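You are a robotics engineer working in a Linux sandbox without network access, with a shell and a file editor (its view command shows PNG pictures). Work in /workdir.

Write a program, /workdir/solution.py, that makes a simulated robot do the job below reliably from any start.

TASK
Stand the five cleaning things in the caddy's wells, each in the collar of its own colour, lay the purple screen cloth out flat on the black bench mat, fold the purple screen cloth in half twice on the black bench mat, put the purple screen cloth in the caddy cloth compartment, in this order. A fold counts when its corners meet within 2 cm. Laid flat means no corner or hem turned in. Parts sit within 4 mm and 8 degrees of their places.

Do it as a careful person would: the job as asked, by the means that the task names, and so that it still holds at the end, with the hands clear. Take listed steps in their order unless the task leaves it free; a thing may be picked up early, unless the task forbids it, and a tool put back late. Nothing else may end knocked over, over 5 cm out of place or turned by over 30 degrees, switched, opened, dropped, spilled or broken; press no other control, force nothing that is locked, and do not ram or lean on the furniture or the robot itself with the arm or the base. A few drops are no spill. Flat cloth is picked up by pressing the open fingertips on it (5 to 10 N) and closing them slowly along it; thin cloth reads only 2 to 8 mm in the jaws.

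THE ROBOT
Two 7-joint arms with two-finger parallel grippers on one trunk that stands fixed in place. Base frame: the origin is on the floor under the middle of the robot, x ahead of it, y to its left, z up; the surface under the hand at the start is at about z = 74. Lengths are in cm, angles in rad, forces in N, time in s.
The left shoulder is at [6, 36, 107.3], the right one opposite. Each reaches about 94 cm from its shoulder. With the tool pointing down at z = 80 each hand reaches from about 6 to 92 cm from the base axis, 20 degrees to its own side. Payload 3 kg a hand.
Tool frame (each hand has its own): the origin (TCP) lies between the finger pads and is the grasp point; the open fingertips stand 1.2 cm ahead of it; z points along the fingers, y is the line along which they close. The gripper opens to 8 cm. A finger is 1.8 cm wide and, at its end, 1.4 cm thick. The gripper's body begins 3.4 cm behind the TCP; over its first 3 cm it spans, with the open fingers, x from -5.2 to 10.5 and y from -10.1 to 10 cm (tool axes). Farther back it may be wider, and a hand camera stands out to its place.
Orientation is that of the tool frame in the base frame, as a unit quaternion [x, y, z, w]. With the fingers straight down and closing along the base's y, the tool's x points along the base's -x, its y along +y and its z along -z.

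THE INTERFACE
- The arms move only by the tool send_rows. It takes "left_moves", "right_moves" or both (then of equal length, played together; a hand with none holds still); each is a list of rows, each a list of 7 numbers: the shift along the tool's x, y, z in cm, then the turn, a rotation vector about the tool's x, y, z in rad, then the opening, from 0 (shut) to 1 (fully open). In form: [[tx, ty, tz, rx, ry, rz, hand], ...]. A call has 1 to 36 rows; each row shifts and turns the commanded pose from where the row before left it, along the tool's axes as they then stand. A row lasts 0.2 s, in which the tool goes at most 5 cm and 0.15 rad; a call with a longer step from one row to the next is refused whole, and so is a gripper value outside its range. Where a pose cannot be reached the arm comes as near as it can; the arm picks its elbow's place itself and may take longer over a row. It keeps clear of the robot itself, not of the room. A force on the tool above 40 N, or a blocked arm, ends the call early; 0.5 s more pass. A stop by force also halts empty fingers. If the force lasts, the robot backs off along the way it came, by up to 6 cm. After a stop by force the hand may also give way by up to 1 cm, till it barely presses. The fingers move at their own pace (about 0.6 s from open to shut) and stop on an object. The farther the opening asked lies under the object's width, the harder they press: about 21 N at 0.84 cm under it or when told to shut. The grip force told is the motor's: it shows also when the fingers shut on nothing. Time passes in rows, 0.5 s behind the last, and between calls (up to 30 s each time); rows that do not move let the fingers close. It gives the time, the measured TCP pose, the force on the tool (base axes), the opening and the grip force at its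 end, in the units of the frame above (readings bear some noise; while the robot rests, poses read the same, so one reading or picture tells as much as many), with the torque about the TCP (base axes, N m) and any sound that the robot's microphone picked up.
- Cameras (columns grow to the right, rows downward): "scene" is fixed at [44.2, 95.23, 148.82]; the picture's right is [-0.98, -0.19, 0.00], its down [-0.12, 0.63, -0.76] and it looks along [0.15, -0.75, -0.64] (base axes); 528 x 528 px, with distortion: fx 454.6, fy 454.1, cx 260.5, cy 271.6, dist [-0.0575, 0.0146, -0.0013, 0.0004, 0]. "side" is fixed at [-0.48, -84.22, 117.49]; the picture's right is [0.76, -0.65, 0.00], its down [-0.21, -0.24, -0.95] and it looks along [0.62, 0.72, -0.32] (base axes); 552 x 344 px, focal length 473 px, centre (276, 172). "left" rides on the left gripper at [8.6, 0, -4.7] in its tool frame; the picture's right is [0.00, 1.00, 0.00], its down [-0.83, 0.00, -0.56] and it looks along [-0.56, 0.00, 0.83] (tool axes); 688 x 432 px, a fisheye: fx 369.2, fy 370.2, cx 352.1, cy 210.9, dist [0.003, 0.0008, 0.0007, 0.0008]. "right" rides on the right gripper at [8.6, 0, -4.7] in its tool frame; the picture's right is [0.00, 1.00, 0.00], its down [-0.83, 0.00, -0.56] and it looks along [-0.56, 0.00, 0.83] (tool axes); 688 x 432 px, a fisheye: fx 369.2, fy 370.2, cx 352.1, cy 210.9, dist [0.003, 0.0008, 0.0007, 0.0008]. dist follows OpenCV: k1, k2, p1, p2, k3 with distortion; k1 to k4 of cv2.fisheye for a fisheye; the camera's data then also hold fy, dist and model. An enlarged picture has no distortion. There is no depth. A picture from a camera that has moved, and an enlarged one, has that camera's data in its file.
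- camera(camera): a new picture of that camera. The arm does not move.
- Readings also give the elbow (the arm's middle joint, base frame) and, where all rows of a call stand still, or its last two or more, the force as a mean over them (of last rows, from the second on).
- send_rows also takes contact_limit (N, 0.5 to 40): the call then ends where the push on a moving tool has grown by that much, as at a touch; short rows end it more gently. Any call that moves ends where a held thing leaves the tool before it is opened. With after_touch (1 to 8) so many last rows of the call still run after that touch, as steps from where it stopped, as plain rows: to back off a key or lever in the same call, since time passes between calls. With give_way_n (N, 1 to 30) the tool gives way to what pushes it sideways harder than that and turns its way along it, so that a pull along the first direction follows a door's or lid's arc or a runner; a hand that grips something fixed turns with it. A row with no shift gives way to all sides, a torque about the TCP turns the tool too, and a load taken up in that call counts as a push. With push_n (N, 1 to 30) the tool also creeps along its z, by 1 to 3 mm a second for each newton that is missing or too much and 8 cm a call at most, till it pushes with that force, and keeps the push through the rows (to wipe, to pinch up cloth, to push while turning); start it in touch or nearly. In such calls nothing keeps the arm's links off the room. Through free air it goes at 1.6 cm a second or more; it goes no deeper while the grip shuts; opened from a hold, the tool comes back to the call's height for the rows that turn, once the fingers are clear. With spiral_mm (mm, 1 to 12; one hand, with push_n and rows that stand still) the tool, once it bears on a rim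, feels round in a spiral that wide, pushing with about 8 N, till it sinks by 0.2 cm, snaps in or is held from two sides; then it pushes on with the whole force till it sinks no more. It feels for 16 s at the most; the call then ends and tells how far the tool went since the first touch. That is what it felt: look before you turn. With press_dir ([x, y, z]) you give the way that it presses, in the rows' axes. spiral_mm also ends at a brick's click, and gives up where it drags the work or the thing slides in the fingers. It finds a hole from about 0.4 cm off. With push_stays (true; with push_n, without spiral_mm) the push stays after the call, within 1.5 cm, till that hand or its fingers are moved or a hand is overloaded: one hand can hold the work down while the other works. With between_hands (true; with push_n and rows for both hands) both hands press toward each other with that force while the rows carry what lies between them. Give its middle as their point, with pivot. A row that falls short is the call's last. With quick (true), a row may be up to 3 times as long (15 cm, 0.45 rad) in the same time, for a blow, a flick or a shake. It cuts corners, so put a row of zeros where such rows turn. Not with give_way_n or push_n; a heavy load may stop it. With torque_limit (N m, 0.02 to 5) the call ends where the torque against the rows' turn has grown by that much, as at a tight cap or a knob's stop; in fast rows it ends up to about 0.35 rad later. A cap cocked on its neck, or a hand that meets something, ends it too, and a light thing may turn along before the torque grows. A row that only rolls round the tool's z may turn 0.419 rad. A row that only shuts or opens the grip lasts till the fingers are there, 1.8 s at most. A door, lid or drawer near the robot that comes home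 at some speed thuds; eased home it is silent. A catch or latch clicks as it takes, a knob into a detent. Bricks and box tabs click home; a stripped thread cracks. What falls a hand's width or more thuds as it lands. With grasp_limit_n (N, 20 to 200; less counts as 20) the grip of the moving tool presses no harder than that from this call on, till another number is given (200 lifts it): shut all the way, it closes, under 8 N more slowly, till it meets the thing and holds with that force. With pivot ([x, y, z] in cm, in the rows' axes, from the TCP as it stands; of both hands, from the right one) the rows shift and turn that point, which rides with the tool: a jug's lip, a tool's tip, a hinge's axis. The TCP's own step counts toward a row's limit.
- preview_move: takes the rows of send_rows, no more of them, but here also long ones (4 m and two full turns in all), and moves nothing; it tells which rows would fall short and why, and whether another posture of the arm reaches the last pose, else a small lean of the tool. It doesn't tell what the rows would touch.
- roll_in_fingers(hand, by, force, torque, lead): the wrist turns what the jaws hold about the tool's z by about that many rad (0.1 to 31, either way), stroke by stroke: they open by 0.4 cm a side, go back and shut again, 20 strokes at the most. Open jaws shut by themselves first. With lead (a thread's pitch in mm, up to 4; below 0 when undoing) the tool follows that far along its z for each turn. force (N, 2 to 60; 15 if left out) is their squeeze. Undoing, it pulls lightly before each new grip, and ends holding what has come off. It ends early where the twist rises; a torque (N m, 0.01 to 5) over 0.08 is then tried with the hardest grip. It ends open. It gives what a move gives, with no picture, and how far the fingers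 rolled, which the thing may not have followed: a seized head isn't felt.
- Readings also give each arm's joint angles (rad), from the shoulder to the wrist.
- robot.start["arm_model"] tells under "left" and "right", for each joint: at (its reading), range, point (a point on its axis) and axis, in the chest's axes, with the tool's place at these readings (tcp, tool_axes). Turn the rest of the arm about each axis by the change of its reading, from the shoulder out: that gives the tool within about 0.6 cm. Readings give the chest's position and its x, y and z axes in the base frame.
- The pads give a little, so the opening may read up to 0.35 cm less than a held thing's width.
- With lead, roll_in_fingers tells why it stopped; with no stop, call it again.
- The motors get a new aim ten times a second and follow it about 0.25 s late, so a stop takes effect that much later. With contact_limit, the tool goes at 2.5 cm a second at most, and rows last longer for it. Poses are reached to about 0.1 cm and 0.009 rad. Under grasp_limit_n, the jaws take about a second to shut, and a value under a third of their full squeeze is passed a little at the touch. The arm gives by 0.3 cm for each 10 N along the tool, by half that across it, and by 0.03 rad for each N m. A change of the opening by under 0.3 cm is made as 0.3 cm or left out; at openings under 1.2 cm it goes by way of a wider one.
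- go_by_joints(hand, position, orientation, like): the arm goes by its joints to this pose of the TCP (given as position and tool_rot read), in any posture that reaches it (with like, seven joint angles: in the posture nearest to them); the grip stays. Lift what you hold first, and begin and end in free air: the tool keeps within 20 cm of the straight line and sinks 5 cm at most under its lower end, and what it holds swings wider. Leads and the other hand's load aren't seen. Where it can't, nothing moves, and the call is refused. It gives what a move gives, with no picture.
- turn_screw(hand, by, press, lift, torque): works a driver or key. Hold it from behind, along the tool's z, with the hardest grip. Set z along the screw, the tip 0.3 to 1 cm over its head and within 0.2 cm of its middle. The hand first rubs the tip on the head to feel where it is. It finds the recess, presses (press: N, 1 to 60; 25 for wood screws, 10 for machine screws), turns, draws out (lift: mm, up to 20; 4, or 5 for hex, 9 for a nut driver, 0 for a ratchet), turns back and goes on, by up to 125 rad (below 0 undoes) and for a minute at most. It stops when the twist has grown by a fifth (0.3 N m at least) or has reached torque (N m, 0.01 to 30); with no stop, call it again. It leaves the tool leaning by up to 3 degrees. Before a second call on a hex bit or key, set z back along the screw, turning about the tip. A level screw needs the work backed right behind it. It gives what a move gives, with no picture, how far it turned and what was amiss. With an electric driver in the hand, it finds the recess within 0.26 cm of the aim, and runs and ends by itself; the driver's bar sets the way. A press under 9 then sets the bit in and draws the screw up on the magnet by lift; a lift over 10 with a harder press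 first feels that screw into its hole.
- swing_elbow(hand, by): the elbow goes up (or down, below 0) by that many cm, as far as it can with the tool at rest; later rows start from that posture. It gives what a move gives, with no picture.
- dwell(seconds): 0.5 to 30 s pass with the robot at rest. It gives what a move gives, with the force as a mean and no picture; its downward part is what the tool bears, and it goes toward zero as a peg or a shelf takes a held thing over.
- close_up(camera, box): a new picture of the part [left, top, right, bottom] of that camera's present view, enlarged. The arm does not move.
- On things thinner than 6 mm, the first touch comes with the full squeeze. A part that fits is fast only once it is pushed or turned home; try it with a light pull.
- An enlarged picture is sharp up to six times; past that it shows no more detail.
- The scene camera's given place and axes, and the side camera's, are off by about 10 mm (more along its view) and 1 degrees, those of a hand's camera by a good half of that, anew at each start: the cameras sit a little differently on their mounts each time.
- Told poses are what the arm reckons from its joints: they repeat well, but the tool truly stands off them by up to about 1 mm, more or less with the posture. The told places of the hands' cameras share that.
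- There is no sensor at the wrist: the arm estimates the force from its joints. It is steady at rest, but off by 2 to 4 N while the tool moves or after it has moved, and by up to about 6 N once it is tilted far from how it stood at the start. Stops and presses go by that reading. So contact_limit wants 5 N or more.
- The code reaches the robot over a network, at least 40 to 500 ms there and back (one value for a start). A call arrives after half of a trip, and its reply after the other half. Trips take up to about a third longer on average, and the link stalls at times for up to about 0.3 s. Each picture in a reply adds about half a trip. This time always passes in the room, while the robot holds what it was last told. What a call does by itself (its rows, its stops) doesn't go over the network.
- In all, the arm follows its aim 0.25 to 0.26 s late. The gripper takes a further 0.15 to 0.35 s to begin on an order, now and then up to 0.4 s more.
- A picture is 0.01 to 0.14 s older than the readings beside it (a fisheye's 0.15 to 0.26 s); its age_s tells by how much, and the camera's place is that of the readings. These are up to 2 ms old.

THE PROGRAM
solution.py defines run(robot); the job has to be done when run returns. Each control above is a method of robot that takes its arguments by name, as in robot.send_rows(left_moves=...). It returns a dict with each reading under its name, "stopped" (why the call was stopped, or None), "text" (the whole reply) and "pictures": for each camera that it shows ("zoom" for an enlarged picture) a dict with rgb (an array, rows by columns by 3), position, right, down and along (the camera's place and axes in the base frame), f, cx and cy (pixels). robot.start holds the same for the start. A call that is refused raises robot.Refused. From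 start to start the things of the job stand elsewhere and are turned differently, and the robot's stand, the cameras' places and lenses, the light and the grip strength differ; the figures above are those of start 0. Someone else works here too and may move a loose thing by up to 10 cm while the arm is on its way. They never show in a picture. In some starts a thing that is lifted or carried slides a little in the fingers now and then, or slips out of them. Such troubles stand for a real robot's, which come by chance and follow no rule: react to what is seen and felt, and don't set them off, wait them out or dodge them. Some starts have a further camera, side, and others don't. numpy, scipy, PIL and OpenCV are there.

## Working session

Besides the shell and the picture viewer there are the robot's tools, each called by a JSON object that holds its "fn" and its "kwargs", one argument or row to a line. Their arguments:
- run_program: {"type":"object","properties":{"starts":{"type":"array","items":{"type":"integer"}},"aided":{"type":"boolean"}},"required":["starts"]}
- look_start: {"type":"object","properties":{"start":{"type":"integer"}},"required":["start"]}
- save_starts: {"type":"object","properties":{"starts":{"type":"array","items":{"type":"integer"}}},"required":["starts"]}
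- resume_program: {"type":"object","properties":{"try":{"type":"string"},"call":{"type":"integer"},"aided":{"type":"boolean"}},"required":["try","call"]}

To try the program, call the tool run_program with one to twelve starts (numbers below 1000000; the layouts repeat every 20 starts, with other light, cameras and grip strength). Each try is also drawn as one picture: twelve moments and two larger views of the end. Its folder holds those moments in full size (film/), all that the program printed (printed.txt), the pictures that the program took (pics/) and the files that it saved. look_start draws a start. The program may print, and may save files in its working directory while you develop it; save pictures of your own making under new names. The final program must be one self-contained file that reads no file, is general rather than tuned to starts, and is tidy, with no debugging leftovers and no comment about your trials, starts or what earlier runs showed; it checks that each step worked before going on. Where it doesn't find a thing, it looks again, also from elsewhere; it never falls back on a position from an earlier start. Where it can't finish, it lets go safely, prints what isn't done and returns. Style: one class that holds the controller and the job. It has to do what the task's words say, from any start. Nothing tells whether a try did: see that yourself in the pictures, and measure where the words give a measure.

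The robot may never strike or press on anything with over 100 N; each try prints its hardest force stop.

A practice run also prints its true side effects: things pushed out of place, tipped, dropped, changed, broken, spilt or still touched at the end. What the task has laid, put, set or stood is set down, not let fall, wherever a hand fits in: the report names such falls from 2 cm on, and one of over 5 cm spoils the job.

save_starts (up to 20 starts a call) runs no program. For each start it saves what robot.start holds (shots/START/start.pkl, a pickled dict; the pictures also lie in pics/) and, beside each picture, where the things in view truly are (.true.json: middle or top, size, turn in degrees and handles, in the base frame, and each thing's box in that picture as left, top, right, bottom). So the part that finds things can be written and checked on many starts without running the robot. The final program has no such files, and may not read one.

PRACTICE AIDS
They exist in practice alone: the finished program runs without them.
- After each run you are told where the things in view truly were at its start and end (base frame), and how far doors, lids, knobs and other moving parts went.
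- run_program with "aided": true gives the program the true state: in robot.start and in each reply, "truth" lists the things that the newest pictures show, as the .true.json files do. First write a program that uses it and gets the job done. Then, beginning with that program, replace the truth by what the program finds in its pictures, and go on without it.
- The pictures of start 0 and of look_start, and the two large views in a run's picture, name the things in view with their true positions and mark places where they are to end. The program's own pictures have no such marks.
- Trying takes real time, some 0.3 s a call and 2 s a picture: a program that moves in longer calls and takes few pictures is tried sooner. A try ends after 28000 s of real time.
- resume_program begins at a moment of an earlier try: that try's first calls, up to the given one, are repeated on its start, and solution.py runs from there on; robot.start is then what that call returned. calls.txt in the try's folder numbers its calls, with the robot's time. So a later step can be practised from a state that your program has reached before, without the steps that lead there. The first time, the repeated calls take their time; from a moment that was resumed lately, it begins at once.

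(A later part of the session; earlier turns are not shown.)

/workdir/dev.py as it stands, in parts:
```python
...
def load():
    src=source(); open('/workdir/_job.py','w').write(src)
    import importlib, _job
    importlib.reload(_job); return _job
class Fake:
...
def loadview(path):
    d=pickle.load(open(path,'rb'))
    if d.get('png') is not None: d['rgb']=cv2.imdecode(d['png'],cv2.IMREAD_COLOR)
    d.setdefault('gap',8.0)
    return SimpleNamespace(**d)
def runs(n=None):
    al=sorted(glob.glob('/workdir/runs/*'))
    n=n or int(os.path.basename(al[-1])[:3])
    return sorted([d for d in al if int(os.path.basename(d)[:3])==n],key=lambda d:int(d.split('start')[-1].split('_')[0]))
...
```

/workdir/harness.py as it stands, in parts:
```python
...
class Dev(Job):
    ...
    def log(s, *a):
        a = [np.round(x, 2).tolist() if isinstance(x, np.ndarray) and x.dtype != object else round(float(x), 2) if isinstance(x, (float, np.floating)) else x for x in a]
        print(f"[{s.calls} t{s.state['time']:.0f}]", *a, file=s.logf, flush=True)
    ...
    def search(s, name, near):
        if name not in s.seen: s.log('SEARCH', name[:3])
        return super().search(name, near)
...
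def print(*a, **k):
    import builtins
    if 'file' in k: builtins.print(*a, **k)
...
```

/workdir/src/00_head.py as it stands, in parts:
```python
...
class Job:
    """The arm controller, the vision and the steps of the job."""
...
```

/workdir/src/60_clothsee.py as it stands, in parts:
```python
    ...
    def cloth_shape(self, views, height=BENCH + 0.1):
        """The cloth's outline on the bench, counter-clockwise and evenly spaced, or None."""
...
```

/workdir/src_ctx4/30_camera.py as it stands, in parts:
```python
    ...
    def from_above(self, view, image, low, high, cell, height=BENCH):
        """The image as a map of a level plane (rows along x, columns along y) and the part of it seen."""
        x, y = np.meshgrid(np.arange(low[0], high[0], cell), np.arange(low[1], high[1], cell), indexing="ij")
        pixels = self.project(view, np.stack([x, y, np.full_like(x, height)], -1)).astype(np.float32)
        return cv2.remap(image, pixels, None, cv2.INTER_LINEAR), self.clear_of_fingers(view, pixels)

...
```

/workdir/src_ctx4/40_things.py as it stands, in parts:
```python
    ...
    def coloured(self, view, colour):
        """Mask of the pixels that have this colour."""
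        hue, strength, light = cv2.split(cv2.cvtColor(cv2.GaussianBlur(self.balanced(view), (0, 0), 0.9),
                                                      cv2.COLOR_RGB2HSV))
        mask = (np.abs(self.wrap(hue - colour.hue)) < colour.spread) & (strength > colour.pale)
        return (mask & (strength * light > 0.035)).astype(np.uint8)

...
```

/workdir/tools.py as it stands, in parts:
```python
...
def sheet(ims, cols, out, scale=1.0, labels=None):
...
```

```bash
cd /workdir && cat src/30_camera.py; cat sv.py tv.py tools.py
```

```text
    # ------------------------------------------------------------------ cameras

    def view(self, camera, picture):
        axes = Rotation.from_matrix(np.array([picture["right"], picture["down"], picture["along"]]).T).as_matrix()
        return SimpleNamespace(
            camera=camera, rgb=np.asarray(picture["rgb"]), origin=np.array(picture["position"], float), axes=axes,
            focal=np.array([picture["f"], picture.get("fy", picture["f"])], float),
            centre=np.array([picture["cx"], picture["cy"]], float),
            gap=self.state.get(camera + "_grip_width"), model=picture.get("model"), dist=np.array(picture.get("dist", [0.0] * 5), float))

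    def look(self, camera):
        return self.view(camera, self.call("camera", camera=camera)["pictures"][camera])

    def camera_pose(self, view, mount=None):
        """Place and axes of a view's camera, with the error of its mount taken out."""
        mount = self.mount.get(view.camera, np.zeros(6)) if mount is None else mount
        return view.origin + view.axes @ mount[:3], view.axes @ Rotation.from_rotvec(mount[3:]).as_matrix()

    def project(self, view, points, mount=None):
        origin, axes = self.camera_pose(view, mount)
        local = (np.asarray(points, float) - origin) @ axes
        off_axis = np.maximum(np.hypot(local[..., 0], local[..., 1]), 1e-9)
        if view.model == "fisheye":
            angle = np.arctan2(off_axis, local[..., 2])
            radius = angle * np.polyval([*view.dist[3::-1], 1.0], angle ** 2)
        else:
            radius = np.minimum(off_axis / np.maximum(local[..., 2], 1e-3), 3.0)
            radius = radius * np.polyval([view.dist[1], view.dist[0], 1.0], radius ** 2)
        return local[..., :2] * (radius / off_axis)[..., None] * view.focal + view.centre

    def rays(self, view, pixels):
        flat = (np.asarray(pixels, float) - view.centre) / view.focal
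        radius = np.maximum(np.linalg.norm(flat, axis=-1), 1e-9)
        terms = view.dist[3::-1] if view.model == "fisheye" else view.dist[1::-1]
        true = radius
        for _ in range(5):
            true = radius / np.polyval([*terms, 1.0], true ** 2)
        angle = true if view.model == "fisheye" else np.arctan(true)
        local = np.concatenate([flat * (np.sin(angle) / radius)[..., None], np.cos(angle)[..., None]], -1)
        return local @ self.camera_pose(view)[1].T

    def on_level(self, view, pixels, height=BENCH):
        """Where the pixels' rays meet a level plane."""
        origin, rays = self.camera_pose(view)[0], self.rays(view, pixels)
        return origin + rays * ((height - origin[2]) / np.minimum(rays[..., 2:], -1e-3))

    @staticmethod
    def in_picture(view, pixels, margin=2):
        size = np.array(view.rgb.shape[1::-1])
        return np.all((pixels >= margin) & (pixels <= size - 1 - margin), axis=-1)

    @staticmethod
    def sample(image, pixels):
        pixels = np.asarray(pixels, float)
        return ndimage.map_coordinates(image, [pixels[..., 1], pixels[..., 0]], order=1, mode="nearest")

    def clear_of_fingers(self, view, pixels):
        """Pixels that lie in the picture and outside the part of it that the fingers may fill."""
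        across, down = np.moveaxis((pixels - view.centre) / view.focal, -1, 0)
        beyond = np.abs(across) - np.arctan(view.gap / 20) + 0.1
        fingers = (down > 0.34 - 0.0175 * view.gap) & (beyond > 0) & (beyond < 0.55)
        return self.in_picture(view, pixels) & ~fingers

    def from_above(self, view, image, low, high, cell, height=BENCH):
        """The image as a map of a level plane (rows along x, columns along y) and the part of it seen."""
        x, y = np.meshgrid(np.arange(low[0], high[0], cell), np.arange(low[1], high[1], cell), indexing="ij")
        pixels = self.project(view, np.stack([x, y, np.full_like(x, height)], -1)).astype(np.float32)
        return cv2.remap(image, pixels, None, cv2.INTER_LINEAR), self.clear_of_fingers(view, pixels)

    @staticmethod
    def grey(view):
        return view.rgb.astype(np.float32).mean(axis=2)

    # ------------------------------------------------------------------ the mat and the cameras' mounts

    def find_mat(self, views):
        """Middle and turn of the dark rectangle with a light border; also how well it matches."""
        low, high, cell = np.array([15.0, -70.0]), np.array([115.0, 70.0]), 0.5
        total = count = 0.0
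        for view in views:
            level, seen = self.from_above(view, np.log(self.grey(view) + 10), low, high, cell)
            total, count = total + level * seen, count + seen
        seen = (count > 0).astype(np.float32)
        level = (total / np.maximum(count, 1)).astype(np.float32)
        best = (-np.inf, None)
        span = np.arange(-76, 77) * cell
        for turn in range(-12, 13, 3):
            along = self.heading(turn)
            local = [np.add.outer(span * along[0], span * along[1]), np.add.outer(-span * along[1], span * along[0])]
            score = 0.0
            for axis, sign in EDGES:
                beyond = sign * local[axis] - MAT[axis] / 2
                beside = np.abs(local[1 - axis]) < MAT[1 - axis] / 2
                means, shares = [], []
                for middle in (1.2, -1.2):
                    band = ((np.abs(beyond - middle) < 1.1) & beside).astype(np.float32)
                    share, light = (cv2.filter2D(m, -1, band / band.sum(), borderType=cv2.BORDER_CONSTANT)
                                    for m in (seen, level))
                    means.append(light / np.maximum(share, 1e-3))
                    shares.append(np.clip(3 * share, 0, 1))
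                score = score + np.minimum(*shares) * (np.tanh(1.5 * (means[0] - means[1])) - 0.25)
            cell_index = np.unravel_index(score.argmax(), score.shape)
            if score[cell_index] > best[0]:
                best = (score[cell_index], np.array([*(low + np.array(cell_index) * cell), turn]))
        return best[1], best[0]

    def mat_edges(self, view, reach):
        """Pixels on the mat's outline, found within reach (cm) of where it is expected, and their edges."""
        grey = cv2.GaussianBlur(self.grey(view), (0, 0), 0.8)
        found, edges = [], []
        for edge, (axis, sign) in enumerate(EDGES):
            local = np.zeros((2, 50, 41))
            local[axis] = sign * (MAT[axis] / 2 + np.linspace(-reach, reach, 41))
            local[1 - axis] = np.linspace(-1, 1, 50)[:, None] * (MAT[1 - axis] / 2 - 2)
            pixels = self.project(view, np.dstack([self.on_mat(*local), np.full((50, 41), BENCH)]))
            for line, profile in zip(pixels, self.sample(grey, pixels)):
                dark, light = profile[:5].mean(), profile[-5:].mean()
                rising = np.flatnonzero(np.diff((profile > (dark + light) / 2).astype(int)))
                if len(rising) == 1 and light > 1.5 * dark and self.clear_of_fingers(view, line).all():
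                    k = rising[0]
                    share = ((dark + light) / 2 - profile[k]) / (profile[k + 1] - profile[k])
                    found.append(line[k] + share * (line[k + 1] - line[k]))
                    edges.append(edge)
        return np.reshape(found, (-1, 2)), np.array(edges, int)

    def fit_mounts(self, views):
        """Fit the mat's place and both cameras' mounts to the mat's outline in all views."""
        prior = np.array([0.5, 0.5, 0.5, 0.012, 0.012, 0.012] * 2)

        def misfit(values):
            self.mat = values[:3]
            self.mount = {"left": values[4:10], "right": values[10:16]}
            along = self.heading(self.mat[2])
            normals = np.array([-along, along, [along[1], -along[0]], [-along[1], along[0]]])
            parts = [values[4:] / prior * 0.3]
            for view, (pixels, edges) in zip(views, outlines):
                points = self.on_level(view, pixels)
                beyond = np.sum((points[:, :2] - self.mat[:2]) * normals[edges], 1) - MAT[edges // 2] / 2 - values[3]
                parts.append(beyond * 300 / np.linalg.norm(points - view.origin, axis=1))
            return np.concatenate(parts)

        values = np.concatenate([self.mat, [0.0], self.mount["left"], self.mount["right"]])
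        for reach in (2.5, 1.2, 0.8):
            outlines = [self.mat_edges(view, reach) for view in views]
            values = least_squares(misfit, values, loss="soft_l1", x_scale=np.r_[1, 1, 1, 1, prior]).x
        errors = misfit(values)[12:]
        return float(np.median(np.abs(errors))) if len(errors) > 100 else np.inf

    def survey(self):
        """Find the mat, then calibrate both hand cameras on its outline from several poses."""
        for x, y, z, pitch in ((52, 20, 108, -15), (46, 22, 118, -8), (58, 26, 116, -15)):
            self.move(rest=1, **{h: [([x, SIDE[h] * y, z], (0, pitch), 1.0)] for h in HANDS})
            views = [self.look(h) for h in HANDS]
            self.mat, match = self.find_mat(views)
            if match > 1.0 and self.fit_mounts(views) < 0.6:
                break
        else:
            raise Unfinished("the bench mat was not found")
        for x, y, z, yaw, pitch in ((-14, 22, 95, 45, -20), (-12, 20, 93, -50, -25), (-14, 23, 92, 0, -45),
                                    (-8, 22, 97, -10, 10)):
            self.move(rest=1, **{h: [([*self.on_mat(x, SIDE[h] * y), z], (SIDE[h] * yaw, pitch))]
                                 for h in HANDS})
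            views += [self.look(h) for h in HANDS]
        if self.fit_mounts(views) > 0.6:
            raise Unfinished("the hand cameras could not be calibrated")
        grid = self.at_height(self.on_mat(*np.meshgrid(np.linspace(-20, 20, 30), np.linspace(-26, 26, 30))), BENCH)
        for view in views[:2]:
            pixels = self.project(view, grid)
            columns, rows = pixels[self.clear_of_fingers(view, pixels)].astype(int).T
            neutral = np.median(view.rgb[rows, columns], axis=0)
            self.balance[view.camera] = neutral.mean() / neutral
        return views

from dev import *
n=int(sys.argv[1]); names=sys.argv[2].split(','); sc=float(sys.argv[3]) if len(sys.argv)>3 else 0.5
from tools import sheet
ims=[];lab=[]
for d in runs(n):
    if len(sys.argv)>4 and d.split('start')[-1] not in sys.argv[4].split(','): continue
    for k in names:
        f=glob.glob(f'{d}/{k}*.pkl')
        im=loadview(sorted(f)[0]).rgb if f else np.zeros((432,688,3),np.uint8)
        if im.shape[0]>432: im=cv2.resize(im,None,fx=432/im.shape[0],fy=432/im.shape[0],interpolation=cv2.INTER_AREA)
        ims.append(im); lab.append(d.split('start')[-1]+' '+k)
sheet(ims,(len(names) if len(ims)>len(names) or len(names)<4 else 3) if len(names)>1 else 3,'v/a.png',sc,lab)
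# top-down maps of saved views: tv.py RUN names [starts] [px per cm] [half]
from dev import *
from tools import sheet
J=load(); n=int(sys.argv[1]); names=sys.argv[2].split(','); k=float(sys.argv[4]) if len(sys.argv)>4 else 9; half=float(sys.argv[5]) if len(sys.argv)>5 else 20
ims=[];lab=[]
for d in runs(n):
    st=d.split('start')[-1]
    if len(sys.argv)>3 and sys.argv[3]!='-' and st not in sys.argv[3].split(','): continue
    for nm in names:
        for f in sorted(glob.glob(f'{d}/{nm}.pkl')):
            v=loadview(f); j=J.Job(Fake(0)); j.mount,j.mat,j.balance=v.mount,v.mat,v.balance
            sh=j.cloth_shape([v]); c=(sh.points.min(0)+sh.points.max(0))/2 if sh else j.workplace()
            im,seen=j.from_above(v,v.rgb,c-half,c+half,1/k,74.1); im=np.ascontiguousarray(im[::-1,::-1])
            m=np.percentile(im[...,2],90); im=np.clip(im*(225/max(m,1)),0,255).astype(np.uint8)
            for t in v.state.get('truth',[]):
                if 'purple' in t['name']:
                    for p in t['own_corners']:
                        u=((c+half-np.array(p[:2]))*k-1)[::-1]; cv2.circle(im,tuple(int(round(a)) for a in u),3,(0,255,0),1)
            ims.append(im); lab.append(st+' '+os.path.basename(f)[:-4])
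sheet(ims,max(1,min(len(ims),int(1500/(2*half*k)))),'v/a.png',1.0,lab)
import numpy as np, cv2, pickle, json, glob
from PIL import Image
def sheet(ims, cols, out, scale=1.0, labels=None):
    ims=[cv2.resize(np.asarray(i),None,fx=scale,fy=scale,interpolation=cv2.INTER_AREA if scale<1 else cv2.INTER_CUBIC) for i in ims]
    h=max(i.shape[0] for i in ims); w=max(i.shape[1] for i in ims)
    rows=(len(ims)+cols-1)//cols
    S=np.zeros((rows*h,cols*w,3),np.uint8)
    for k,i in enumerate(ims):
        if i.ndim==2: i=np.dstack([i]*3)
        i=np.ascontiguousarray(i[...,:3])
        if labels: cv2.putText(i,str(labels[k]),(4,18),0,0.6,(255,255,0),2)
        S[k//cols*h:k//cols*h+i.shape[0],k%cols*w:k%cols*w+i.shape[1]]=i
    Image.fromarray(S).save(out)
def st(i): return pickle.load(open(f'/workdir/shots/{i}/start.pkl','rb'))
def lastrun(k=-1): return sorted(glob.glob('/workdir/runs/*'))[k]
def show(names, cols=2, scale=1.0, run=None, out='/workdir/v/a.png'):
    d=run or lastrun()
    ims=[pickle.load(open(f'{d}/{n}.pkl','rb'))['rgb'] for n in names]
    ims=[cv2.resize(i,None,fx=432/i.shape[0],fy=432/i.shape[0],interpolation=cv2.INTER_AREA) if i.shape[0]>432 else i for i in ims]
    sheet(ims,cols,out,scale,names)
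def showruns(n, names, cols=3, scale=0.7, out='/workdir/v/a.png'):
    ims=[];lab=[]
    for d in sorted(glob.glob('/workdir/runs/*'))[-n:]:
        for k in names:
            try: ims.append(pickle.load(open(f'{d}/{k}.pkl','rb'))['rgb']); lab.append(d.split('/')[-1]+' '+k)
            except FileNotFoundError: pass
    sheet(ims,cols,out,scale,lab)
```

```bash
cd /workdir && for s in 9 3; do echo "=== $s"; grep -vE "NOTE|PICK.*ok" runs/040_start$s/log.txt | cut -c1-190 | head -95; done
```

```text
=== 9
[17 t16] SEARCH gre
[20 t21] SEARCH yel
[48 t74] PICK left gre (0, 8) [45.66, 9.02] -> None w 6.24 ([45.7, 9.0, 76.9], 0)
[59 t87] PICK left gre (0, 8) [45.54, 8.98] -> None w 6.24 ([45.7, 9.0, 76.9], 0)
[70 t99] PICK left gre (0, 8) [45.67, 9.02] -> None w 6.24 ([45.7, 9.0, 76.9], 0)
[81 t112] PICK left gre (0, 8) [45.66, 9.0] -> None w 6.21 ([45.7, 9.0, 76.9], 0)
[92 t125] PICK left gre (0, 8) [45.65, 8.96] -> None w 6.24 ([45.7, 9.0, 76.9], 0)
[103 t138] PICK left gre (0, 8) [45.64, 9.01] -> None w 6.18 ([45.7, 9.0, 76.9], 0)
[114 t151] PICK left gre (0, 8) [45.65, 8.98] -> None w 6.18 ([45.7, 9.0, 76.9], 0)
[125 t164] PICK left gre (0, 8) [45.66, 9.0] -> None w 6.21 ([45.7, 9.0, 76.9], 0)
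[136 t177] PICK left gre (0, 8) [45.63, 9.01] -> None w 6.18 ([45.7, 9.0, 76.9], 0)
[167 t240] INSERT yel True
[193 t290] INSERT red True
[229 t353] INSERT ora True
[259 t414] INSERT blu True
[259 t414] STOCK_CADDY done
[263 t420] BOX 0 at [55.7, -47.0] size [10.8, 19.8] fill 0.68 gaps [0.6, 3.6, 4.2, 4.1] | open 0.16 top 83.0 d [3.4, 8.1, 9.8, 10.1, 16.5, 18.6] z 77.5
[271 t445] TOSS done
[273 t448]   trailing [53.3, -8.3] 108 2.0 dist 7.5 err 6.8
[284 t474]   trailing [57.0, -5.5] 104 2.7 dist 31.7 err 3.5
[284 t474] TROUBLE the cloth was not held by a corner
[290 t484] BOX 0 at [51.0, -22.3] size [25.0, 28.2] fill 0.62 gaps [1.8, 2.5, 1.3, 14.0] | open 0.43 top 78.2 d [10.5, 15.7, 20.7, 22.3, 26.1, 29.5] z 74.1
[303 t523] TOSS done
[305 t525]   trailing [60.5, -11.5] 89 1.0 dist 5.4 err 7.5
[316 t552]   trailing [53.8, -3.0] 91 1.1 dist 33.6 err 0.2
[325 t576]   stretch 32.47
[326 t579] STOP stopped in row 14 (left hand): the force on the tool passed its limit at 40 N (the readings are from after the stop); the commande
[326 t579] TROUBLE the cloth was lost on the way
[334 t592] BOX 0 at [50.2, -0.5] size [24.8, 28.7] fill 0.74 gaps [9.7, 2.5, 2.1, 2.0] | open 0.52 top 79.3 d [11.8, 20.3, 21.8, 22.4, 23.8, 30.2] z 75.2
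[343 t608] pinch FAILED ['right'] [3.99]
[355 t641] TOSS done
[357 t643]   trailing [49.8, -23.1] 93 1.5 dist 10.4 err 1.0
[368 t669]   trailing [48.8, 0.3] 87 1.1 dist 36.2 err 0.3
[378 t700]   stretch 38.1
[379 t704] STOP stopped in row 16 (left hand): the force on the tool passed its limit at 57 N (the readings are from after the stop); the commande
[379 t704] TROUBLE the cloth was lost on the way
[386 t715] BOX 0 at [51.1, -7.5] size [23.1, 30.9] fill 0.68 gaps [5.1, 2.1, 1.9, 12.1] | open 0.48 top 79.2 d [15.5, 16.1, 16.9, 21.6, 21.6, 33.2] z 74.3
[398 t748] TOSS done
[400 t750]   trailing [51.1, -23.3] 88 1.0 dist 9.9 err 0.4
[409 t767] pinch FAILED ['right'] [3.99]
[420 t793]   trailing [52.1, -0.1] 90 0.9 dist 36.1 err 0.1
[429 t811] pinch FAILED ['left'] [3.99]
[438 t832]   stretch 33.31
[439 t835] STOP stopped in row 15 (left hand): the force on the tool passed its limit at 46 N (the readings are from after the stop); the commande
[439 t835] TROUBLE the cloth was lost on the way
[448 t850] BOX 0 at [52.6, -2.9] size [15.6, 38.2] fill 0.6 gaps [3.1, 2.2, 7.5, 8.9] | open 0.37 top 77.4 d [11.1, 13.8, 18.0, 25.0, 26.2, 38.3] z 74.2
[457 t868] pinch FAILED ['right'] [3.99]
[469 t899] TOSS done
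[471 t902]   trailing [55.6, -22.0] 65 2.9 dist 7.0 err 0.3
[482 t929]   trailing [49.6, 0.3] 108 1.7 dist 36.3 err 0.2
[491 t957]   stretch 37.02
[496 t966]   trailing [60.0, -7.0] 86 0.9 dist 25.9 err 0.3
[503 t981] OPEN_OUT done
[505 t990]   stretch 26.83
[508 t1003] LAY done
[518 t1024] STOP stopped in row 14 (right hand): the force on the tool passed its limit at 40 N (the readings are from after the stop); the command
[520 t1028] DRAW_BACK done
[523 t1033] BOX 0 at [41.0, -3.8] size [20.9, 30.7] fill 0.91 gaps [0.2, 1.7, 4.4, 0.4] | open 0.62 top 80.5 d [17.7, 24.8, 30.0, 30.4, 34.7, 38.6] z 74.8
[535 t1062] TOSS done
[537 t1065]   trailing [42.6, -22.1] 104 1.6 dist 15.5 err 8.2
[548 t1092]   trailing [42.4, -1.8] 51 5.0 dist 34.7 err 0.6
[557 t1118]   stretch 28.51
[562 t1128]   trailing [61.7, -1.9] 94 1.0 dist 27.8 err 0.6
[569 t1144] OPEN_OUT done
[571 t1152]   stretch 27.87
[574 t1164] LAY done
[584 t1185] STOP stopped in row 12 (right hand): the force on the tool passed its limit at 40 N (the readings are from after the stop); the command
[586 t1188] DRAW_BACK done
[591 t1195] BOX 0 at [40.4, -4.3] size [28.2, 30.7] fill 0.74 gaps [1.1, 1.6, 0.7, 9.1] | open 0.64 top 77.0 d [8.0, 27.6, 27.7, 28.9, 30.9, 35.4] z 74.5
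[603 t1230] TOSS done
[605 t1233]   trailing [48.2, -21.2] 89 0.5 dist 10.3 err 5.5
[614 t1249] pinch FAILED ['right'] [3.99]
[625 t1275]   trailing [43.3, -9.2] 58 3.7 dist 27.2 err 0.5
[625 t1275] TROUBLE the cloth was not held by a corner
[631 t1285] BOX 0 at [48.4, -23.2] size [13.9, 29.8] fill 0.64 gaps [3.5, 1.5, 6.6, 4.6] | open 0.26 top 78.5 d [1.8, 8.5, 9.0, 20.1, 27.5, 28.5] z 75.5
[644 t1324] TOSS done
[646 t1327]   trailing [44.2, -14.1] 88 1.1 dist 12.3 err 6.4
[657 t1353]   trailing [39.8, -7.7] 70 3.0 dist 29.5 err 0.4
[657 t1353] TROUBLE the cloth was not held by a corner
[663 t1364] BOX 0 at [48.5, -22.1] size [16.8, 30.6] fill 0.67 gaps [0.4, 4.6, 7.4, 5.8] | open 0.34 top 77.8 d [7.2, 10.7, 11.6, 16.1, 20.2, 26.6] z 76.3
[671 t1392] TOSS done
[673 t1395]   trailing [54.1, -13.2] 71 2.5 dist 2.8 err 0.2
[684 t1423] TROUBLE no corner of the cloth lay free
[690 t1434] BOX 0 at [48.7, -19.2] size [21.8, 37.0] fill 0.72 gaps [5.7, 10.8, 5.5, 0.5] | open 0.56 top 78.0 d [5.5, 11.2, 16.3, 23.2, 26.8, 37.0] z 76.0
[697 t1453] STOP stopped in row 12 (right hand): the held thing left the tool; the commanded pose is now the measured one
[704 t1470] TOSS done
[706 t1472]   trailing [51.5, -11.8] 92 1.5 dist 6.0 err 0.5
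[717 t1499] TROUBLE no corner of the cloth lay free
[723 t1510] BOX 0 at [49.3, -18.2] size [23.6, 36.2] fill 0.68 gaps [6.8, 10.9, 7.1, 0.9] | open 0.57 top 78.0 d [3.4, 16.5, 16.8, 22.2, 24.1, 37.5] z 76.0
[735 t1537] TOSS done
[737 t1540]   trailing [64.0, -21.6] 96 1.7 dist 9.9 err 4.6
[746 t1557] pinch FAILED ['right'] [3.99]
[757 t1582]   trailing [49.3, -0.1] 99 1.1 dist 36.0 err 0.2
[767 t1608]   stretch 36.46
[772 t1618]   trailing [61.9, -5.8] 106 1.6 dist 28.0 err 0.6
=== 3
[17 t23] SEARCH gre
[22 t34] SEARCH yel
[48 t85] INSERT gre True
[84 t165] INSERT yel True
[102 t199] INSERT red True
[125 t250] STOP stopped in row 5 (left hand): the held thing left the tool; the commanded pose is now the measured one
[125 t250]   CARRY LOST orange dust blower [54.36, 13.18, 87.19] 0.0
[125 t250] INSERT ora False
[142 t285] INSERT ora True
[176 t355] INSERT blu True
[176 t355] STOCK_CADDY done
[179 t361] BOX 0 at [72.3, -32.8] size [14.4, 19.0] fill 0.76 gaps [2.2, 2.2, 3.6, 3.2] | open 0.21 top 79.8 d [3.3, 6.8, 7.4, 9.0, 12.7, 15.6] z 77.5
[187 t392] TOSS done
[189 t395]   trailing [59.8, -11.9] 95 1.3 dist 6.4 err 0.3
[200 t429]   trailing [64.9, 8.4] 95 1.2 dist 38.4 err 0.3
[210 t462]   stretch 38.86
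[215 t473]   trailing [77.4, 0.5] 88 0.8 dist 29.7 err 0.4
[222 t494] OPEN_OUT done
[224 t503]   stretch 27.61
[227 t515] LAY done
[239 t546] DRAW_BACK done
[242 t552] BOX 1 at [65.7, 4.5] size [32.4, 31.9] fill 0.97 gaps [0.8, 0.8, 0.5, 0.8] | open 1.0 top 74.5 d [30.9, 31.0, 31.3, 31.6, 44.1, 44.2] z 74.2
[253 t586] FOLD_ONCE done
[256 t594] BOX 2 at [60.7, 2.9] size [16.4, 32.1] fill 0.96 gaps [0.8, 0.8, 0.5, 0.6] | open 0.51 top 75.0 d [0.2, 0.5, 31.2, 31.3, 31.4, 31.5] z 74.2
[275 t648] FOLD_AGAIN done
[279 t661] BOX 0 at [63.1, 0.4] size [17.1, 15.1] fill 0.81 gaps [4.3, 1.0, 0.7, 1.0] | open 0.21 top 76.9 d [0.4, 0.8, 0.9, 1.6, 1.6, 1.9] z 74.1
[292 t699] TOSS done
[294 t702]   trailing [71.9, -3.3] 90 0.7 dist 8.5 err 13.5
[305 t739]   trailing [69.3, 0.1] 99 1.7 dist 30.8 err 0.1
[305 t739] TROUBLE the cloth was not held by a corner
[311 t751] BOX 0 at [65.5, -16.1] size [16.5, 32.0] fill 0.66 gaps [1.4, 1.0, 1.7, 11.6] | open 0.35 top 78.2 d [4.9, 5.8, 14.0, 17.3, 19.5, 22.4] z 74.3
[323 t786] TOSS done
[325 t789]   trailing [62.7, -8.3] 102 2.4 dist 2.9 err 0.6
[336 t820]   trailing [66.6, 6.1] 90 0.9 dist 36.3 err 0.2
[345 t852]   stretch 35.26
[350 t862]   trailing [78.7, -1.0] 86 1.4 dist 28.3 err 0.3
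[359 t883] pinch FAILED ['left'] [4.0]
[368 t901] pinch FAILED ['left'] [4.0]
[370 t903] TROUBLE the cloth's corner was not where it had been seen
[377 t919] BOX 0 at [60.3, -1.0] size [30.3, 29.8] fill 0.7 gaps [12.0, 2.2, 2.2, 0.5] | open 0.63 top 77.2 d [18.2, 18.4, 19.9, 26.8, 29.1, 36.5] z 75.0
[389 t963] TOSS done
[391 t966]   trailing [80.3, -15.1] 98 2.6 dist 16.0 err 7.0
[393 t971] TROUBLE the cloth's corner was not where it had been seen
[396 t977] BOX 0 at [70.5, -1.6] size [29.8, 27.3] fill 0.64 gaps [0.6, 0.6, 15.0, 3.0] | open 0.5 top 78.3 d [8.7, 15.4, 23.9, 24.3, 26.3, 32.8] z 74.9
[408 t1010] TOSS done
[410 t1012]   trailing [71.1, -12.3] 102 1.5 dist 6.4 err 8.7
[421 t1043]   trailing [69.6, -1.9] 82 1.8 dist 28.8 err 8.6
[421 t1043] TROUBLE the cloth was not held by a corner
[427 t1055] BOX 0 at [63.2, -17.1] size [16.0, 31.3] fill 0.65 gaps [1.8, 4.3, 1.3, 8.3] | open 0.32 top 78.4 d [4.1, 6.2, 15.0, 16.8, 21.1, 22.7] z 75.4
[439 t1097] TOSS done
[441 t1100]   trailing [69.8, -9.5] 115 3.0 dist 4.2 err 1.8
[452 t1134]   trailing [64.0, 4.1] 89 0.8 dist 34.1 err 0.4
[461 t1158]   stretch 30.01
[466 t1169]   trailing [75.5, -16.1] 106 2.1 dist 19.7 err 2.9
[466 t1169] TROUBLE no neighbouring corner lay free
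[473 t1183] BOX 0 at [66.8, -0.9] size [24.0, 32.8] fill 0.84 gaps [1.5, 0.6, 2.5, 3.5] | open 0.65 top 77.3 d [21.7, 22.1, 28.0, 29.1, 33.1, 38.5] z 75.4
[482 t1202] pinch FAILED ['right'] [4.0]
[491 t1218] pinch FAILED ['right'] [4.0]
[500 t1237] pinch FAILED ['right'] [4.0]
[503 t1244] BOX 0 at [66.4, -0.5] size [24.9, 32.2] fill 0.85 gaps [2.5, 0.4, 1.5, 3.2] | open 0.67 top 77.1 d [21.8, 22.6, 28.8, 29.0, 33.4, 39.2] z 75.3
[512 t1262] pinch FAILED ['right'] [4.0]
[521 t1277] pinch FAILED ['right'] [4.0]
[530 t1292] pinch FAILED ['right'] [4.0]
[533 t1298] BOX 0 at [66.5, -0.5] size [25.1, 32.2] fill 0.84 gaps [2.6, 0.5, 1.7, 2.7] | open 0.67 top 77.1 d [21.8, 22.6, 28.8, 29.0, 33.4, 39.2] z 75.3
[547 t1335] TAKE_HEM done
[549 t1343]   stretch 27.74
[552 t1355] LAY done
[565 t1388] DRAW_BACK done
[568 t1395] BOX 1 at [66.1, 5.0] size [32.6, 31.8] fill 0.96 gaps [0.6, 1.2, 1.1, 0.7] | open 0.98 top 75.4 d [30.7, 30.8, 31.3, 31.5, 43.6, 44.3] z 74.1
[579 t1433] FOLD_ONCE done
[582 t1442] BOX 2 at [60.7, 3.1] size [16.5, 32.3] fill 0.95 gaps [0.9, 0.7, 0.9, 0.5] | open 0.51 top 75.7 d [0.4, 1.3, 30.2, 30.6, 31.5, 31.9] z 74.4
[601 t1493] FOLD_AGAIN done
[605 t1506] BOX 0 at [65.1, 2.9] size [17.4, 15.1] fill 0.87 gaps [1.5, 2.0, 1.5, 2.4] | open 0.21 top 80.0 d [0.8, 1.4, 1.7, 1.8, 2.4, 3.3] z 74.8
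[613 t1534] TOSS done
[615 t1537]   trailing [66.7, -6.1] 105 2.5 dist 3.2 err 0.6
[626 t1566]   trailing [70.1, 9.5] 83 1.6 dist 40.1 err 0.3
[635 t1596]   stretch 37.73
[640 t1607]   trailing [76.2, -0.7] 100 1.4 dist 27.4 err 0.3
[647 t1624] OPEN_OUT done
[649 t1633]   stretch 27.8
[652 t1645] LAY done
[664 t1676] DRAW_BACK done
[667 t1682] BOX 0 at [67.6, 2.0] size [32.3, 32.2] fill 0.95 gaps [0.6, 0.6, 0.6, 2.1] | open 0.99 top 75.4 d [28.5, 29.7, 31.4, 31.7, 40.9, 44.7] z 75.4
[681 t1722] TAKE_HEM done
[683 t1731]   stretch 28.0
[686 t1743] LAY done
[697 t1770] DRAW_BACK done
[700 t1776] BOX 0 at [67.2, 3.0] size [32.6, 32.0] fill 0.96 gaps [0.7, 0.5, 0.5, 1.8] | open 1.0 top 75.5 d [29.4, 29.9, 31.2, 31.6, 41.3, 44.9] z 75.5
[714 t1815] TAKE_HEM done
[716 t1824]   stretch 27.91
[719 t1836] LAY done
[730 t1864] DRAW_BACK done
[733 t1871] BOX 0 at [67.5, 2.8] size [32.6, 32.0] fill 0.97 gaps [0.8, 0.4, 0.6, 1.8] | open 1.0 top 75.4 d [29.5, 29.8, 31.3, 31.7, 41.4, 45.0] z 75.4
[745 t1906] TOSS done
[747 t1910]   trailing [62.3, -21.4] 120 2.7 dist 13.0 err 1.9
```

```bash
cd /workdir && for s in 1 7; do echo "=== $s"; grep -vE "NOTE|PICK.*ok|INSERT.*True" runs/040_start$s/log.txt | cut -c1-170 | head -48; done; sed -n 3,12p runs/040_start9/log.txt | cut -c1-260; ls runs/040_start9 | head -20; ls runs/040_start9/pics | wc -l
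```

```text
=== 1
[17 t16] SEARCH gre
[20 t21] SEARCH yel
[66 t106]   grip True moved [0.05, 0.02, -0.16] axis [0.01, -0.03, 1.0] centre [79.89, 34.11, 82.24] w 2.2 ([80.1, 34.3, 82.1], 2)
[80 t132]   grip True moved [0.12, 0.01, -0.16] axis [-0.0, -0.02, 1.0] centre [79.66, 41.9, 82.63] w 1.93 ([79.9, 42.1, 82.5], 1)
[111 t191]   grip True moved [0.05, -0.02, -0.08] axis [0.0, -0.01, 1.0] centre [79.83, 30.52, 83.18] w 0.73 ([80.1, 30.7, 83.1], 1)
[142 t248]   grip True moved [0.04, 0.04, -0.07] axis [-0.0, -0.02, 1.0] centre [79.85, 45.64, 83.6] w 1.81 ([80.1, 45.8, 83.5], 1)
[149 t260] STOCK_CADDY done
[152 t264] BOX 0 at [65.9, -49.6] size [13.7, 19.6] fill 0.74 gaps [4.8, 2.9, 4.0, 1.2] | open 0.21 top 79.7 d [5.6, 7.0, 8.6, 9.8, 10.9, 17.4] z 76.0
[160 t293] TOSS done
[162 t296]   trailing [57.5, -13.4] 97 2.5 dist 8.2 err 0.5
[173 t322]   trailing [56.7, 4.1] 95 1.0 dist 37.5 err 0.5
[183 t349]   stretch 38.28
[188 t359]   trailing [78.0, -3.1] 86 0.5 dist 29.5 err 0.4
[197 t378] pinch FAILED ['left'] [4.0]
[206 t394] pinch FAILED ['left'] [4.0]
[208 t395] TROUBLE the cloth's corner was not where it had been seen
[216 t410] BOX 0 at [58.7, -5.2] size [31.3, 29.3] fill 0.74 gaps [12.7, 1.0, 2.5, 0.6] | open 0.67 top 76.9 d [15.6, 19.3, 23.7, 28.7, 29.2, 39.0] z 74.3
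[228 t443] TOSS done
[230 t446]   trailing [67.3, -19.7] 84 1.0 dist 7.9 err 0.3
[241 t472]   trailing [69.9, 6.2] 71 3.6 dist 39.8 err 1.0
[250 t496]   stretch 38.94
[255 t505]   trailing [77.1, -3.4] 96 1.6 dist 28.6 err 0.6
[262 t521] OPEN_OUT done
[264 t529]   stretch 27.78
[267 t540] LAY done
[279 t565] DRAW_BACK done
[282 t570] BOX 0 at [65.3, 0.1] size [32.9, 31.9] fill 0.95 gaps [1.1, 0.5, 0.3, 1.4] | open 0.99 top 74.6 d [30.9, 31.3, 31.5, 31.6, 43.5, 45.1] z 74.6
[298 t608] pinch FAILED ['left'] [4.0]
[305 t624] TAKE_HEM done
[307 t633]   stretch 27.87
[310 t644] LAY done
[321 t668] DRAW_BACK done
[324 t673] BOX 1 at [65.6, -0.1] size [32.5, 32.0] fill 0.97 gaps [0.8, 0.4, 0.3, 0.9] | open 1.0 top 74.6 d [31.1, 31.5, 31.7, 31.8, 44.3, 44.8] z 74.6
[335 t705] FOLD_ONCE done
[338 t713] BOX 2 at [60.9, -0.1] size [16.5, 32.2] fill 0.95 gaps [0.6, 0.7, 0.4, 0.5] | open 0.51 top 74.7 d [0.3, 0.5, 31.1, 31.4, 31.6, 31.9] z 74.2
[357 t760] FOLD_AGAIN done
[361 t772] BOX 4 at [61.8, 5.3] size [17.1, 16.6] fill 0.93 gaps [0.9, 0.4, 1.6, 0.9] | open 0.26 top 76.6 d [0.4, 0.8, 0.9, 1.2, 1.3, 1.4] z 74.2
[364 t778]   caddy False [70.08, 38.45, 0.0]
[368 t782] BOX 0 at [61.7, 5.4] size [17.2, 16.9] fill 0.92 gaps [0.6, 0.4, 1.9, 1.0] | open 0.26 top 76.6 d [0.4, 0.8, 0.9, 1.2, 1.3, 1.4] z 74.2
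[368 t782] TROUBLE the packet no longer lay as it was left
[372 t789] BOX 0 at [61.8, 5.4] size [17.2, 16.7] fill 0.92 gaps [0.9, 0.5, 1.7, 0.9] | open 0.26 top 76.6 d [0.4, 0.8, 0.9, 1.2, 1.3, 1.4] z 74.2
[385 t828] TOSS done
[387 t831]   trailing [67.6, -17.7] 41 7.6 dist 5.9 err 0.4
[398 t857]   trailing [64.1, 6.6] 84 1.2 dist 39.6 err 0.6
[407 t882]   stretch 37.65
[412 t891]   trailing [78.9, -2.6] 90 0.9 dist 30.0 err 0.6
[421 t910] pinch FAILED ['left'] [4.0]
[430 t924] pinch FAILED ['left'] [4.0]
=== 7
[17 t20] SEARCH gre
[20 t25] SEARCH yel
[33 t52]   grip True moved [-0.07, 0.05, 0.17] axis [-0.01, -0.0, 1.0] centre [75.27, 43.28, 80.77] w 3.7 ([75.0, 43.4, 80.9], 0)
[38 t58]   grip True moved [-0.02, -0.02, 0.04] axis [-0.01, 0.01, 1.0] centre [75.14, 43.18, 80.83] w 3.7 ([74.8, 43.3, 81.0], 1)
[158 t308] STOCK_CADDY done
[161 t313] BOX 0 at [60.6, -44.7] size [11.6, 21.1] fill 0.75 gaps [2.3, 3.0, 3.7, 4.0] | open 0.19 top 80.9 d [4.9, 6.2, 7.2, 10.2, 11.0, 17.1] z 76.9
[169 t343] TOSS done
[171 t346]   trailing [56.1, -11.6] 88 2.4 dist 10.3 err 0.3
[182 t374]   trailing [53.4, 1.8] 87 1.0 dist 35.1 err 0.3
[192 t408]   stretch 37.26
[197 t419]   trailing [66.9, -7.3] 102 1.4 dist 21.7 err 0.6
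[204 t439] OPEN_OUT done
[206 t447]   stretch 22.05
[209 t459] LAY done
[213 t468] TROUBLE the cloth did not lie open
[218 t473] BOX 0 at [52.9, 0.8] size [25.6, 23.5] fill 0.86 gaps [0.3, 0.9, 0.5, 5.6] | open 0.54 top 77.0 d [17.9, 20.4, 23.4, 26.7, 28.2, 33.4] z 76.7
[224 t486] STOP stopped in row 9 (right hand): the held thing left the tool; the commanded pose is now the measured one
[231 t507] TOSS done
[233 t510]   trailing [65.1, -20.5] 98 1.6 dist 8.7 err 0.8
[244 t542]   trailing [64.2, 6.6] 93 1.0 dist 40.1 err 0.3
[253 t570]   stretch 37.33
[258 t580]   trailing [72.1, -2.6] 89 1.1 dist 28.5 err 0.9
[265 t596] OPEN_OUT done
[267 t605]   stretch 27.5
[270 t616] LAY done
[282 t644] DRAW_BACK done
[285 t650] BOX 1 at [61.8, 2.1] size [32.5, 32.1] fill 0.96 gaps [1.0, 1.0, 0.2, 1.0] | open 1.0 top 74.8 d [30.6, 30.8, 31.2, 31.6, 43.6, 44.3] z 74.7
[296 t687] FOLD_ONCE done
[299 t695] BOX 2 at [55.9, -0.1] size [16.2, 32.3] fill 0.97 gaps [0.5, 0.9, 0.4, 0.6] | open 0.51 top 75.0 d [0.2, 0.6, 30.8, 30.9, 31.4, 31.5] z 74.3
[318 t748] FOLD_AGAIN done
[321 t757] BOX 4 at [63.5, 8.4] size [16.8, 16.5] fill 0.94 gaps [0.5, 0.8, 1.2, 0.9] | open 0.26 top 76.6 d [0.4, 0.5, 0.9, 1.2, 1.4, 1.8] z 74.2
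[323 t760]   caddy False [65.22, 43.4, 0.0]
[325 t762]   caddy False [65.22, 43.4, 0.0]
[329 t769] BOX 4 at [63.5, 8.4] size [16.7, 16.5] fill 0.94 gaps [0.5, 0.8, 1.2, 0.9] | open 0.26 top 76.6 d [0.4, 0.5, 0.9, 1.2, 1.4, 1.8] z 74.2
[338 t793] STOW done
[340 t795] BOX 4 at [62.8, 43.0] size [16.7, 16.6] fill 0.95 gaps [0.4, 0.9, 0.7, 0.7] | open 0.26 top 76.0 d [0.2, 0.3, 0.4, 0.5, 0.5, 0.5] z 74.8
[340 t795] DONE
[342 t803] END
[31 t43] PICK left gre (-90, 32) [36.45, 41.97] -> ok w 3.72 
[38 t61] NOTE ['left hand out of reach, approached as far as the arm can: row 3 (row 3: joint 3, 5 at its end (1 is at the shoulder); short by 0.2 cm and 0.087 rad)']
[40 t63] NOTE ['left hand out of reach, approached as far as the arm can: row 1 (row 1: joint 3, 5 at its end (1 is at the shoulder); short by 0.8 cm and 0.105 rad)']
[41 t65] NOTE ['left hand out of reach, approached as far as the arm can: row 4 (row 4: joint 3, 5 at its end (1 is at the shoulder); short by 0.5 cm and 0.035 rad)']
[43 t66] NOTE ['left hand out of reach, approached as far as the arm can: row 2 (row 2: joint 3, 5 at its end (1 is at the shoulder); short by 0.9 cm and 0.035 rad)']
[44 t67] NOTE ['left hand out of reach, approached as far as the arm can: row 2 (row 2: joint 3, 5 at its end (1 is at the shoulder); short by 0.9 cm and 0.035 rad)']
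[45 t68] NOTE ['left hand out of reach, approached as far as the arm can: row 2 (row 2: joint 3, 5 at its end (1 is at the shoulder); short by 1.0 cm and 0.052 rad)']
[48 t74] PICK left gre (0, 8) [45.66, 9.02] -> None w 6.24 ([45.7, 9.0, 76.9], 0)
[49 t75] NOTE ['left hand out of reach, approached as far as the arm can: row 2 (row 2: joint 3, 5 at its end (1 is at the shoulder); short by 0.2 cm and 0.087 rad)']
[51 t76] NOTE ['left hand out of reach, approached as far as the arm can: row 1 (row 1: joint 3, 5 at its end (1 is at the shoulder); short by 0.7 cm and 0.087 rad)']
calls.txt
film
film.png
log.txt
pics
printed.txt
solution.py
v002_left.pkl
v003_right.pkl
v005_left.pkl
v006_right.pkl
v008_left.pkl
v009_right.pkl
v011_left.pkl
v012_right.pkl
v014_left.pkl
v015_right.pkl
v017_left.pkl
v020_left.pkl
v024_right.pkl
418
```

```bash
cd /workdir && python3 sv.py 40 v272,v274,v283,v304,v315,v333,v356,v367,v385 0.6 9; ls runs/040_start9/*.pkl | sed 's/.*\///' | tr '\n' ' ' | cut -c1-1800
```

```text
v002_left.pkl v003_right.pkl v005_left.pkl v006_right.pkl v008_left.pkl v009_right.pkl v011_left.pkl v012_right.pkl v014_left.pkl v015_right.pkl v017_left.pkl v020_left.pkl v024_right.pkl v027_left.pkl v030_left.pkl v034_left.pkl v039_left.pkl v042_left.pkl v050_left.pkl v053_left.pkl v061_left.pkl v064_left.pkl v072_left.pkl v075_left.pkl v083_left.pkl v086_left.pkl v094_left.pkl v097_left.pkl v1004_right.pkl v1006_right.pkl v1015_left.pkl v1021_right.pkl v1031_right.pkl v1033_right.pkl v1042_left.pkl v1044_left.pkl v1056_left.pkl v105_left.pkl v1063_right.pkl v1078_right.pkl v1080_right.pkl v1089_left.pkl v108_left.pkl v1095_right.pkl v1097_right.pkl v1109_right.pkl v1111_right.pkl v1120_left.pkl v1122_left.pkl v1134_left.pkl v1136_left.pkl v1150_right.pkl v1161_right.pkl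 v1163_right.pkl v116_left.pkl v1170_left.pkl v1183_right.pkl v1186_right.pkl v1188_right.pkl v1190_right.pkl v119_left.pkl v1205_right.pkl v1207_right.pkl v1216_left.pkl v1218_left.pkl v1230_left.pkl v1232_left.pkl v1246_right.pkl v1249_right.pkl v1251_right.pkl v1263_right.pkl v1265_right.pkl v1274_right.pkl v127_left.pkl v1283_left.pkl v1289_right.pkl v130_left.pkl v140_right.pkl v143_right.pkl v148_right.pkl v154_left.pkl v157_left.pkl v162_left.pkl v169_left.pkl v172_left.pkl v176_left.pkl v181_left.pkl v184_left.pkl v188_left.pkl v197_right.pkl v200_right.pkl v207_right.pkl v214_left.pkl v217_left.pkl v224_left.pkl v232_right.pkl v235_right.pkl v239_right.pkl v246_left.pkl v249_left.pkl v254_left.pkl v263_right.pkl v273_right.pkl v275_right.pkl v284_left.pkl v290_right.pkl v305_right.pkl v307_right.pkl v316_left.pkl v318_left.pkl v334_right.pkl v336_right.pkl v345_right.pkl v357_right.pkl v359_right.pkl v368_left.pkl v370_left.pkl v386_right.pkl v388_right.pkl v400_right.pkl v402_right.pkl v411_
```

```bash
cd /workdir && cat > tv2.py <<'EOF'
# top-down maps of views just before log lines that match a regex: tv2.py RUN regex [starts] [max] [px] [half]
from dev import *
from tools import sheet
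import re
J=load(); n=int(sys.argv[1]); rx=sys.argv[2]; A=sys.argv[3:]+['-']*4
mx=int(A[1]) if A[1]!='-' else 20; k=float(A[2]) if A[2]!='-' else 5; half=float(A[3]) if A[3]!='-' else 25
ims=[];lab=[]
for d in runs(n):
    st=d.split('start')[-1]
    if A[0]!='-' and st not in A[0].split(','): continue
    fs={int(re.match(r'v(\d+)',os.path.basename(f)).group(1)):f for f in glob.glob(d+'/v[0-9]*.pkl')}
    for l in open(d+'/log.txt'):
        if not re.search(rx,l) or len(ims)>=mx: continue
        c0=int(l[1:].split()[0]); f=fs[max(c for c in fs if c<=c0)]
        v=loadview(f); j=J.Job(Fake(0)); j.mount,j.mat,j.balance=v.mount,v.mat,v.balance
        sh=j.cloth_shape([v])
        if not sh: continue
        c=(sh.points.min(0)+sh.points.max(0))/2
        im,seen=j.from_above(v,v.rgb,c-half,c+half,1/k,74.1); im=np.ascontiguousarray(im[::-1,::-1])
        m,_=j.from_above(v,j.coloured(v,J.PURPLE),c-half,c+half,1/k,74.1)
        m=np.percentile(im[...,2][m[::-1,::-1]>0],90); im=np.clip(im*(215/max(m,1)),0,255).astype(np.uint8)
        P=lambda p: tuple(int(round(a)) for a in ((c+half-np.array(p[:2]))*k-1)[::-1])
        for t in v.state.get('truth',[]):
            if 'purple' in t['name']:
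                for p in t['own_corners']: cv2.circle(im,P(p),4,(0,255,0) if p[2]<75 else (255,255,0),1)
        mm=re.search(r'trailing \[([-\d.]+), ([-\d.]+)\]',l)
        if mm: cv2.drawMarker(im,P([float(mm.group(1)),float(mm.group(2))]),(255,0,0),0,8,1)
        ims.append(im); lab.append(f'{st} {c0}')
sheet(ims,max(1,min(len(ims),int(1500/(2*half*k)))),'v/a.png',1.0,lab)
EOF
cat > after.py <<'EOF'
import sys,glob,re
# print call numbers of 'trailing' lines following a tag
for d in sorted(glob.glob(f'runs/{int(sys.argv[1]):03d}_*')):
    L=[l for l in open(d+'/log.txt') if 'NOTE' not in l]
    print(d,[b[1:].split()[0] for a,b in zip(L,L[1:]) if sys.argv[2] in a and 'trailing' in b])
EOF
python3 after.py 40 TOSS; python3 tv2.py 40 '^\[(162|230|387|189|294|325|391|410|441|615|747|171|233|273|305|357|400|471|537|605|646|673|706|737) .*trailing' - 24 5 25
```

```text
runs/040_start1 ['162', '230', '387', '454', '485', '622', '762', '809']
runs/040_start3 ['189', '294', '325', '391', '410', '441', '615', '747', '885', '916', '962', '1024']
runs/040_start7 ['171', '233']
runs/040_start9 ['273', '305', '357', '400', '471', '537', '605', '646', '673', '706', '737', '813', '897', '956', '1004', '1031', '1078', '1109', '1205', '1263']
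```

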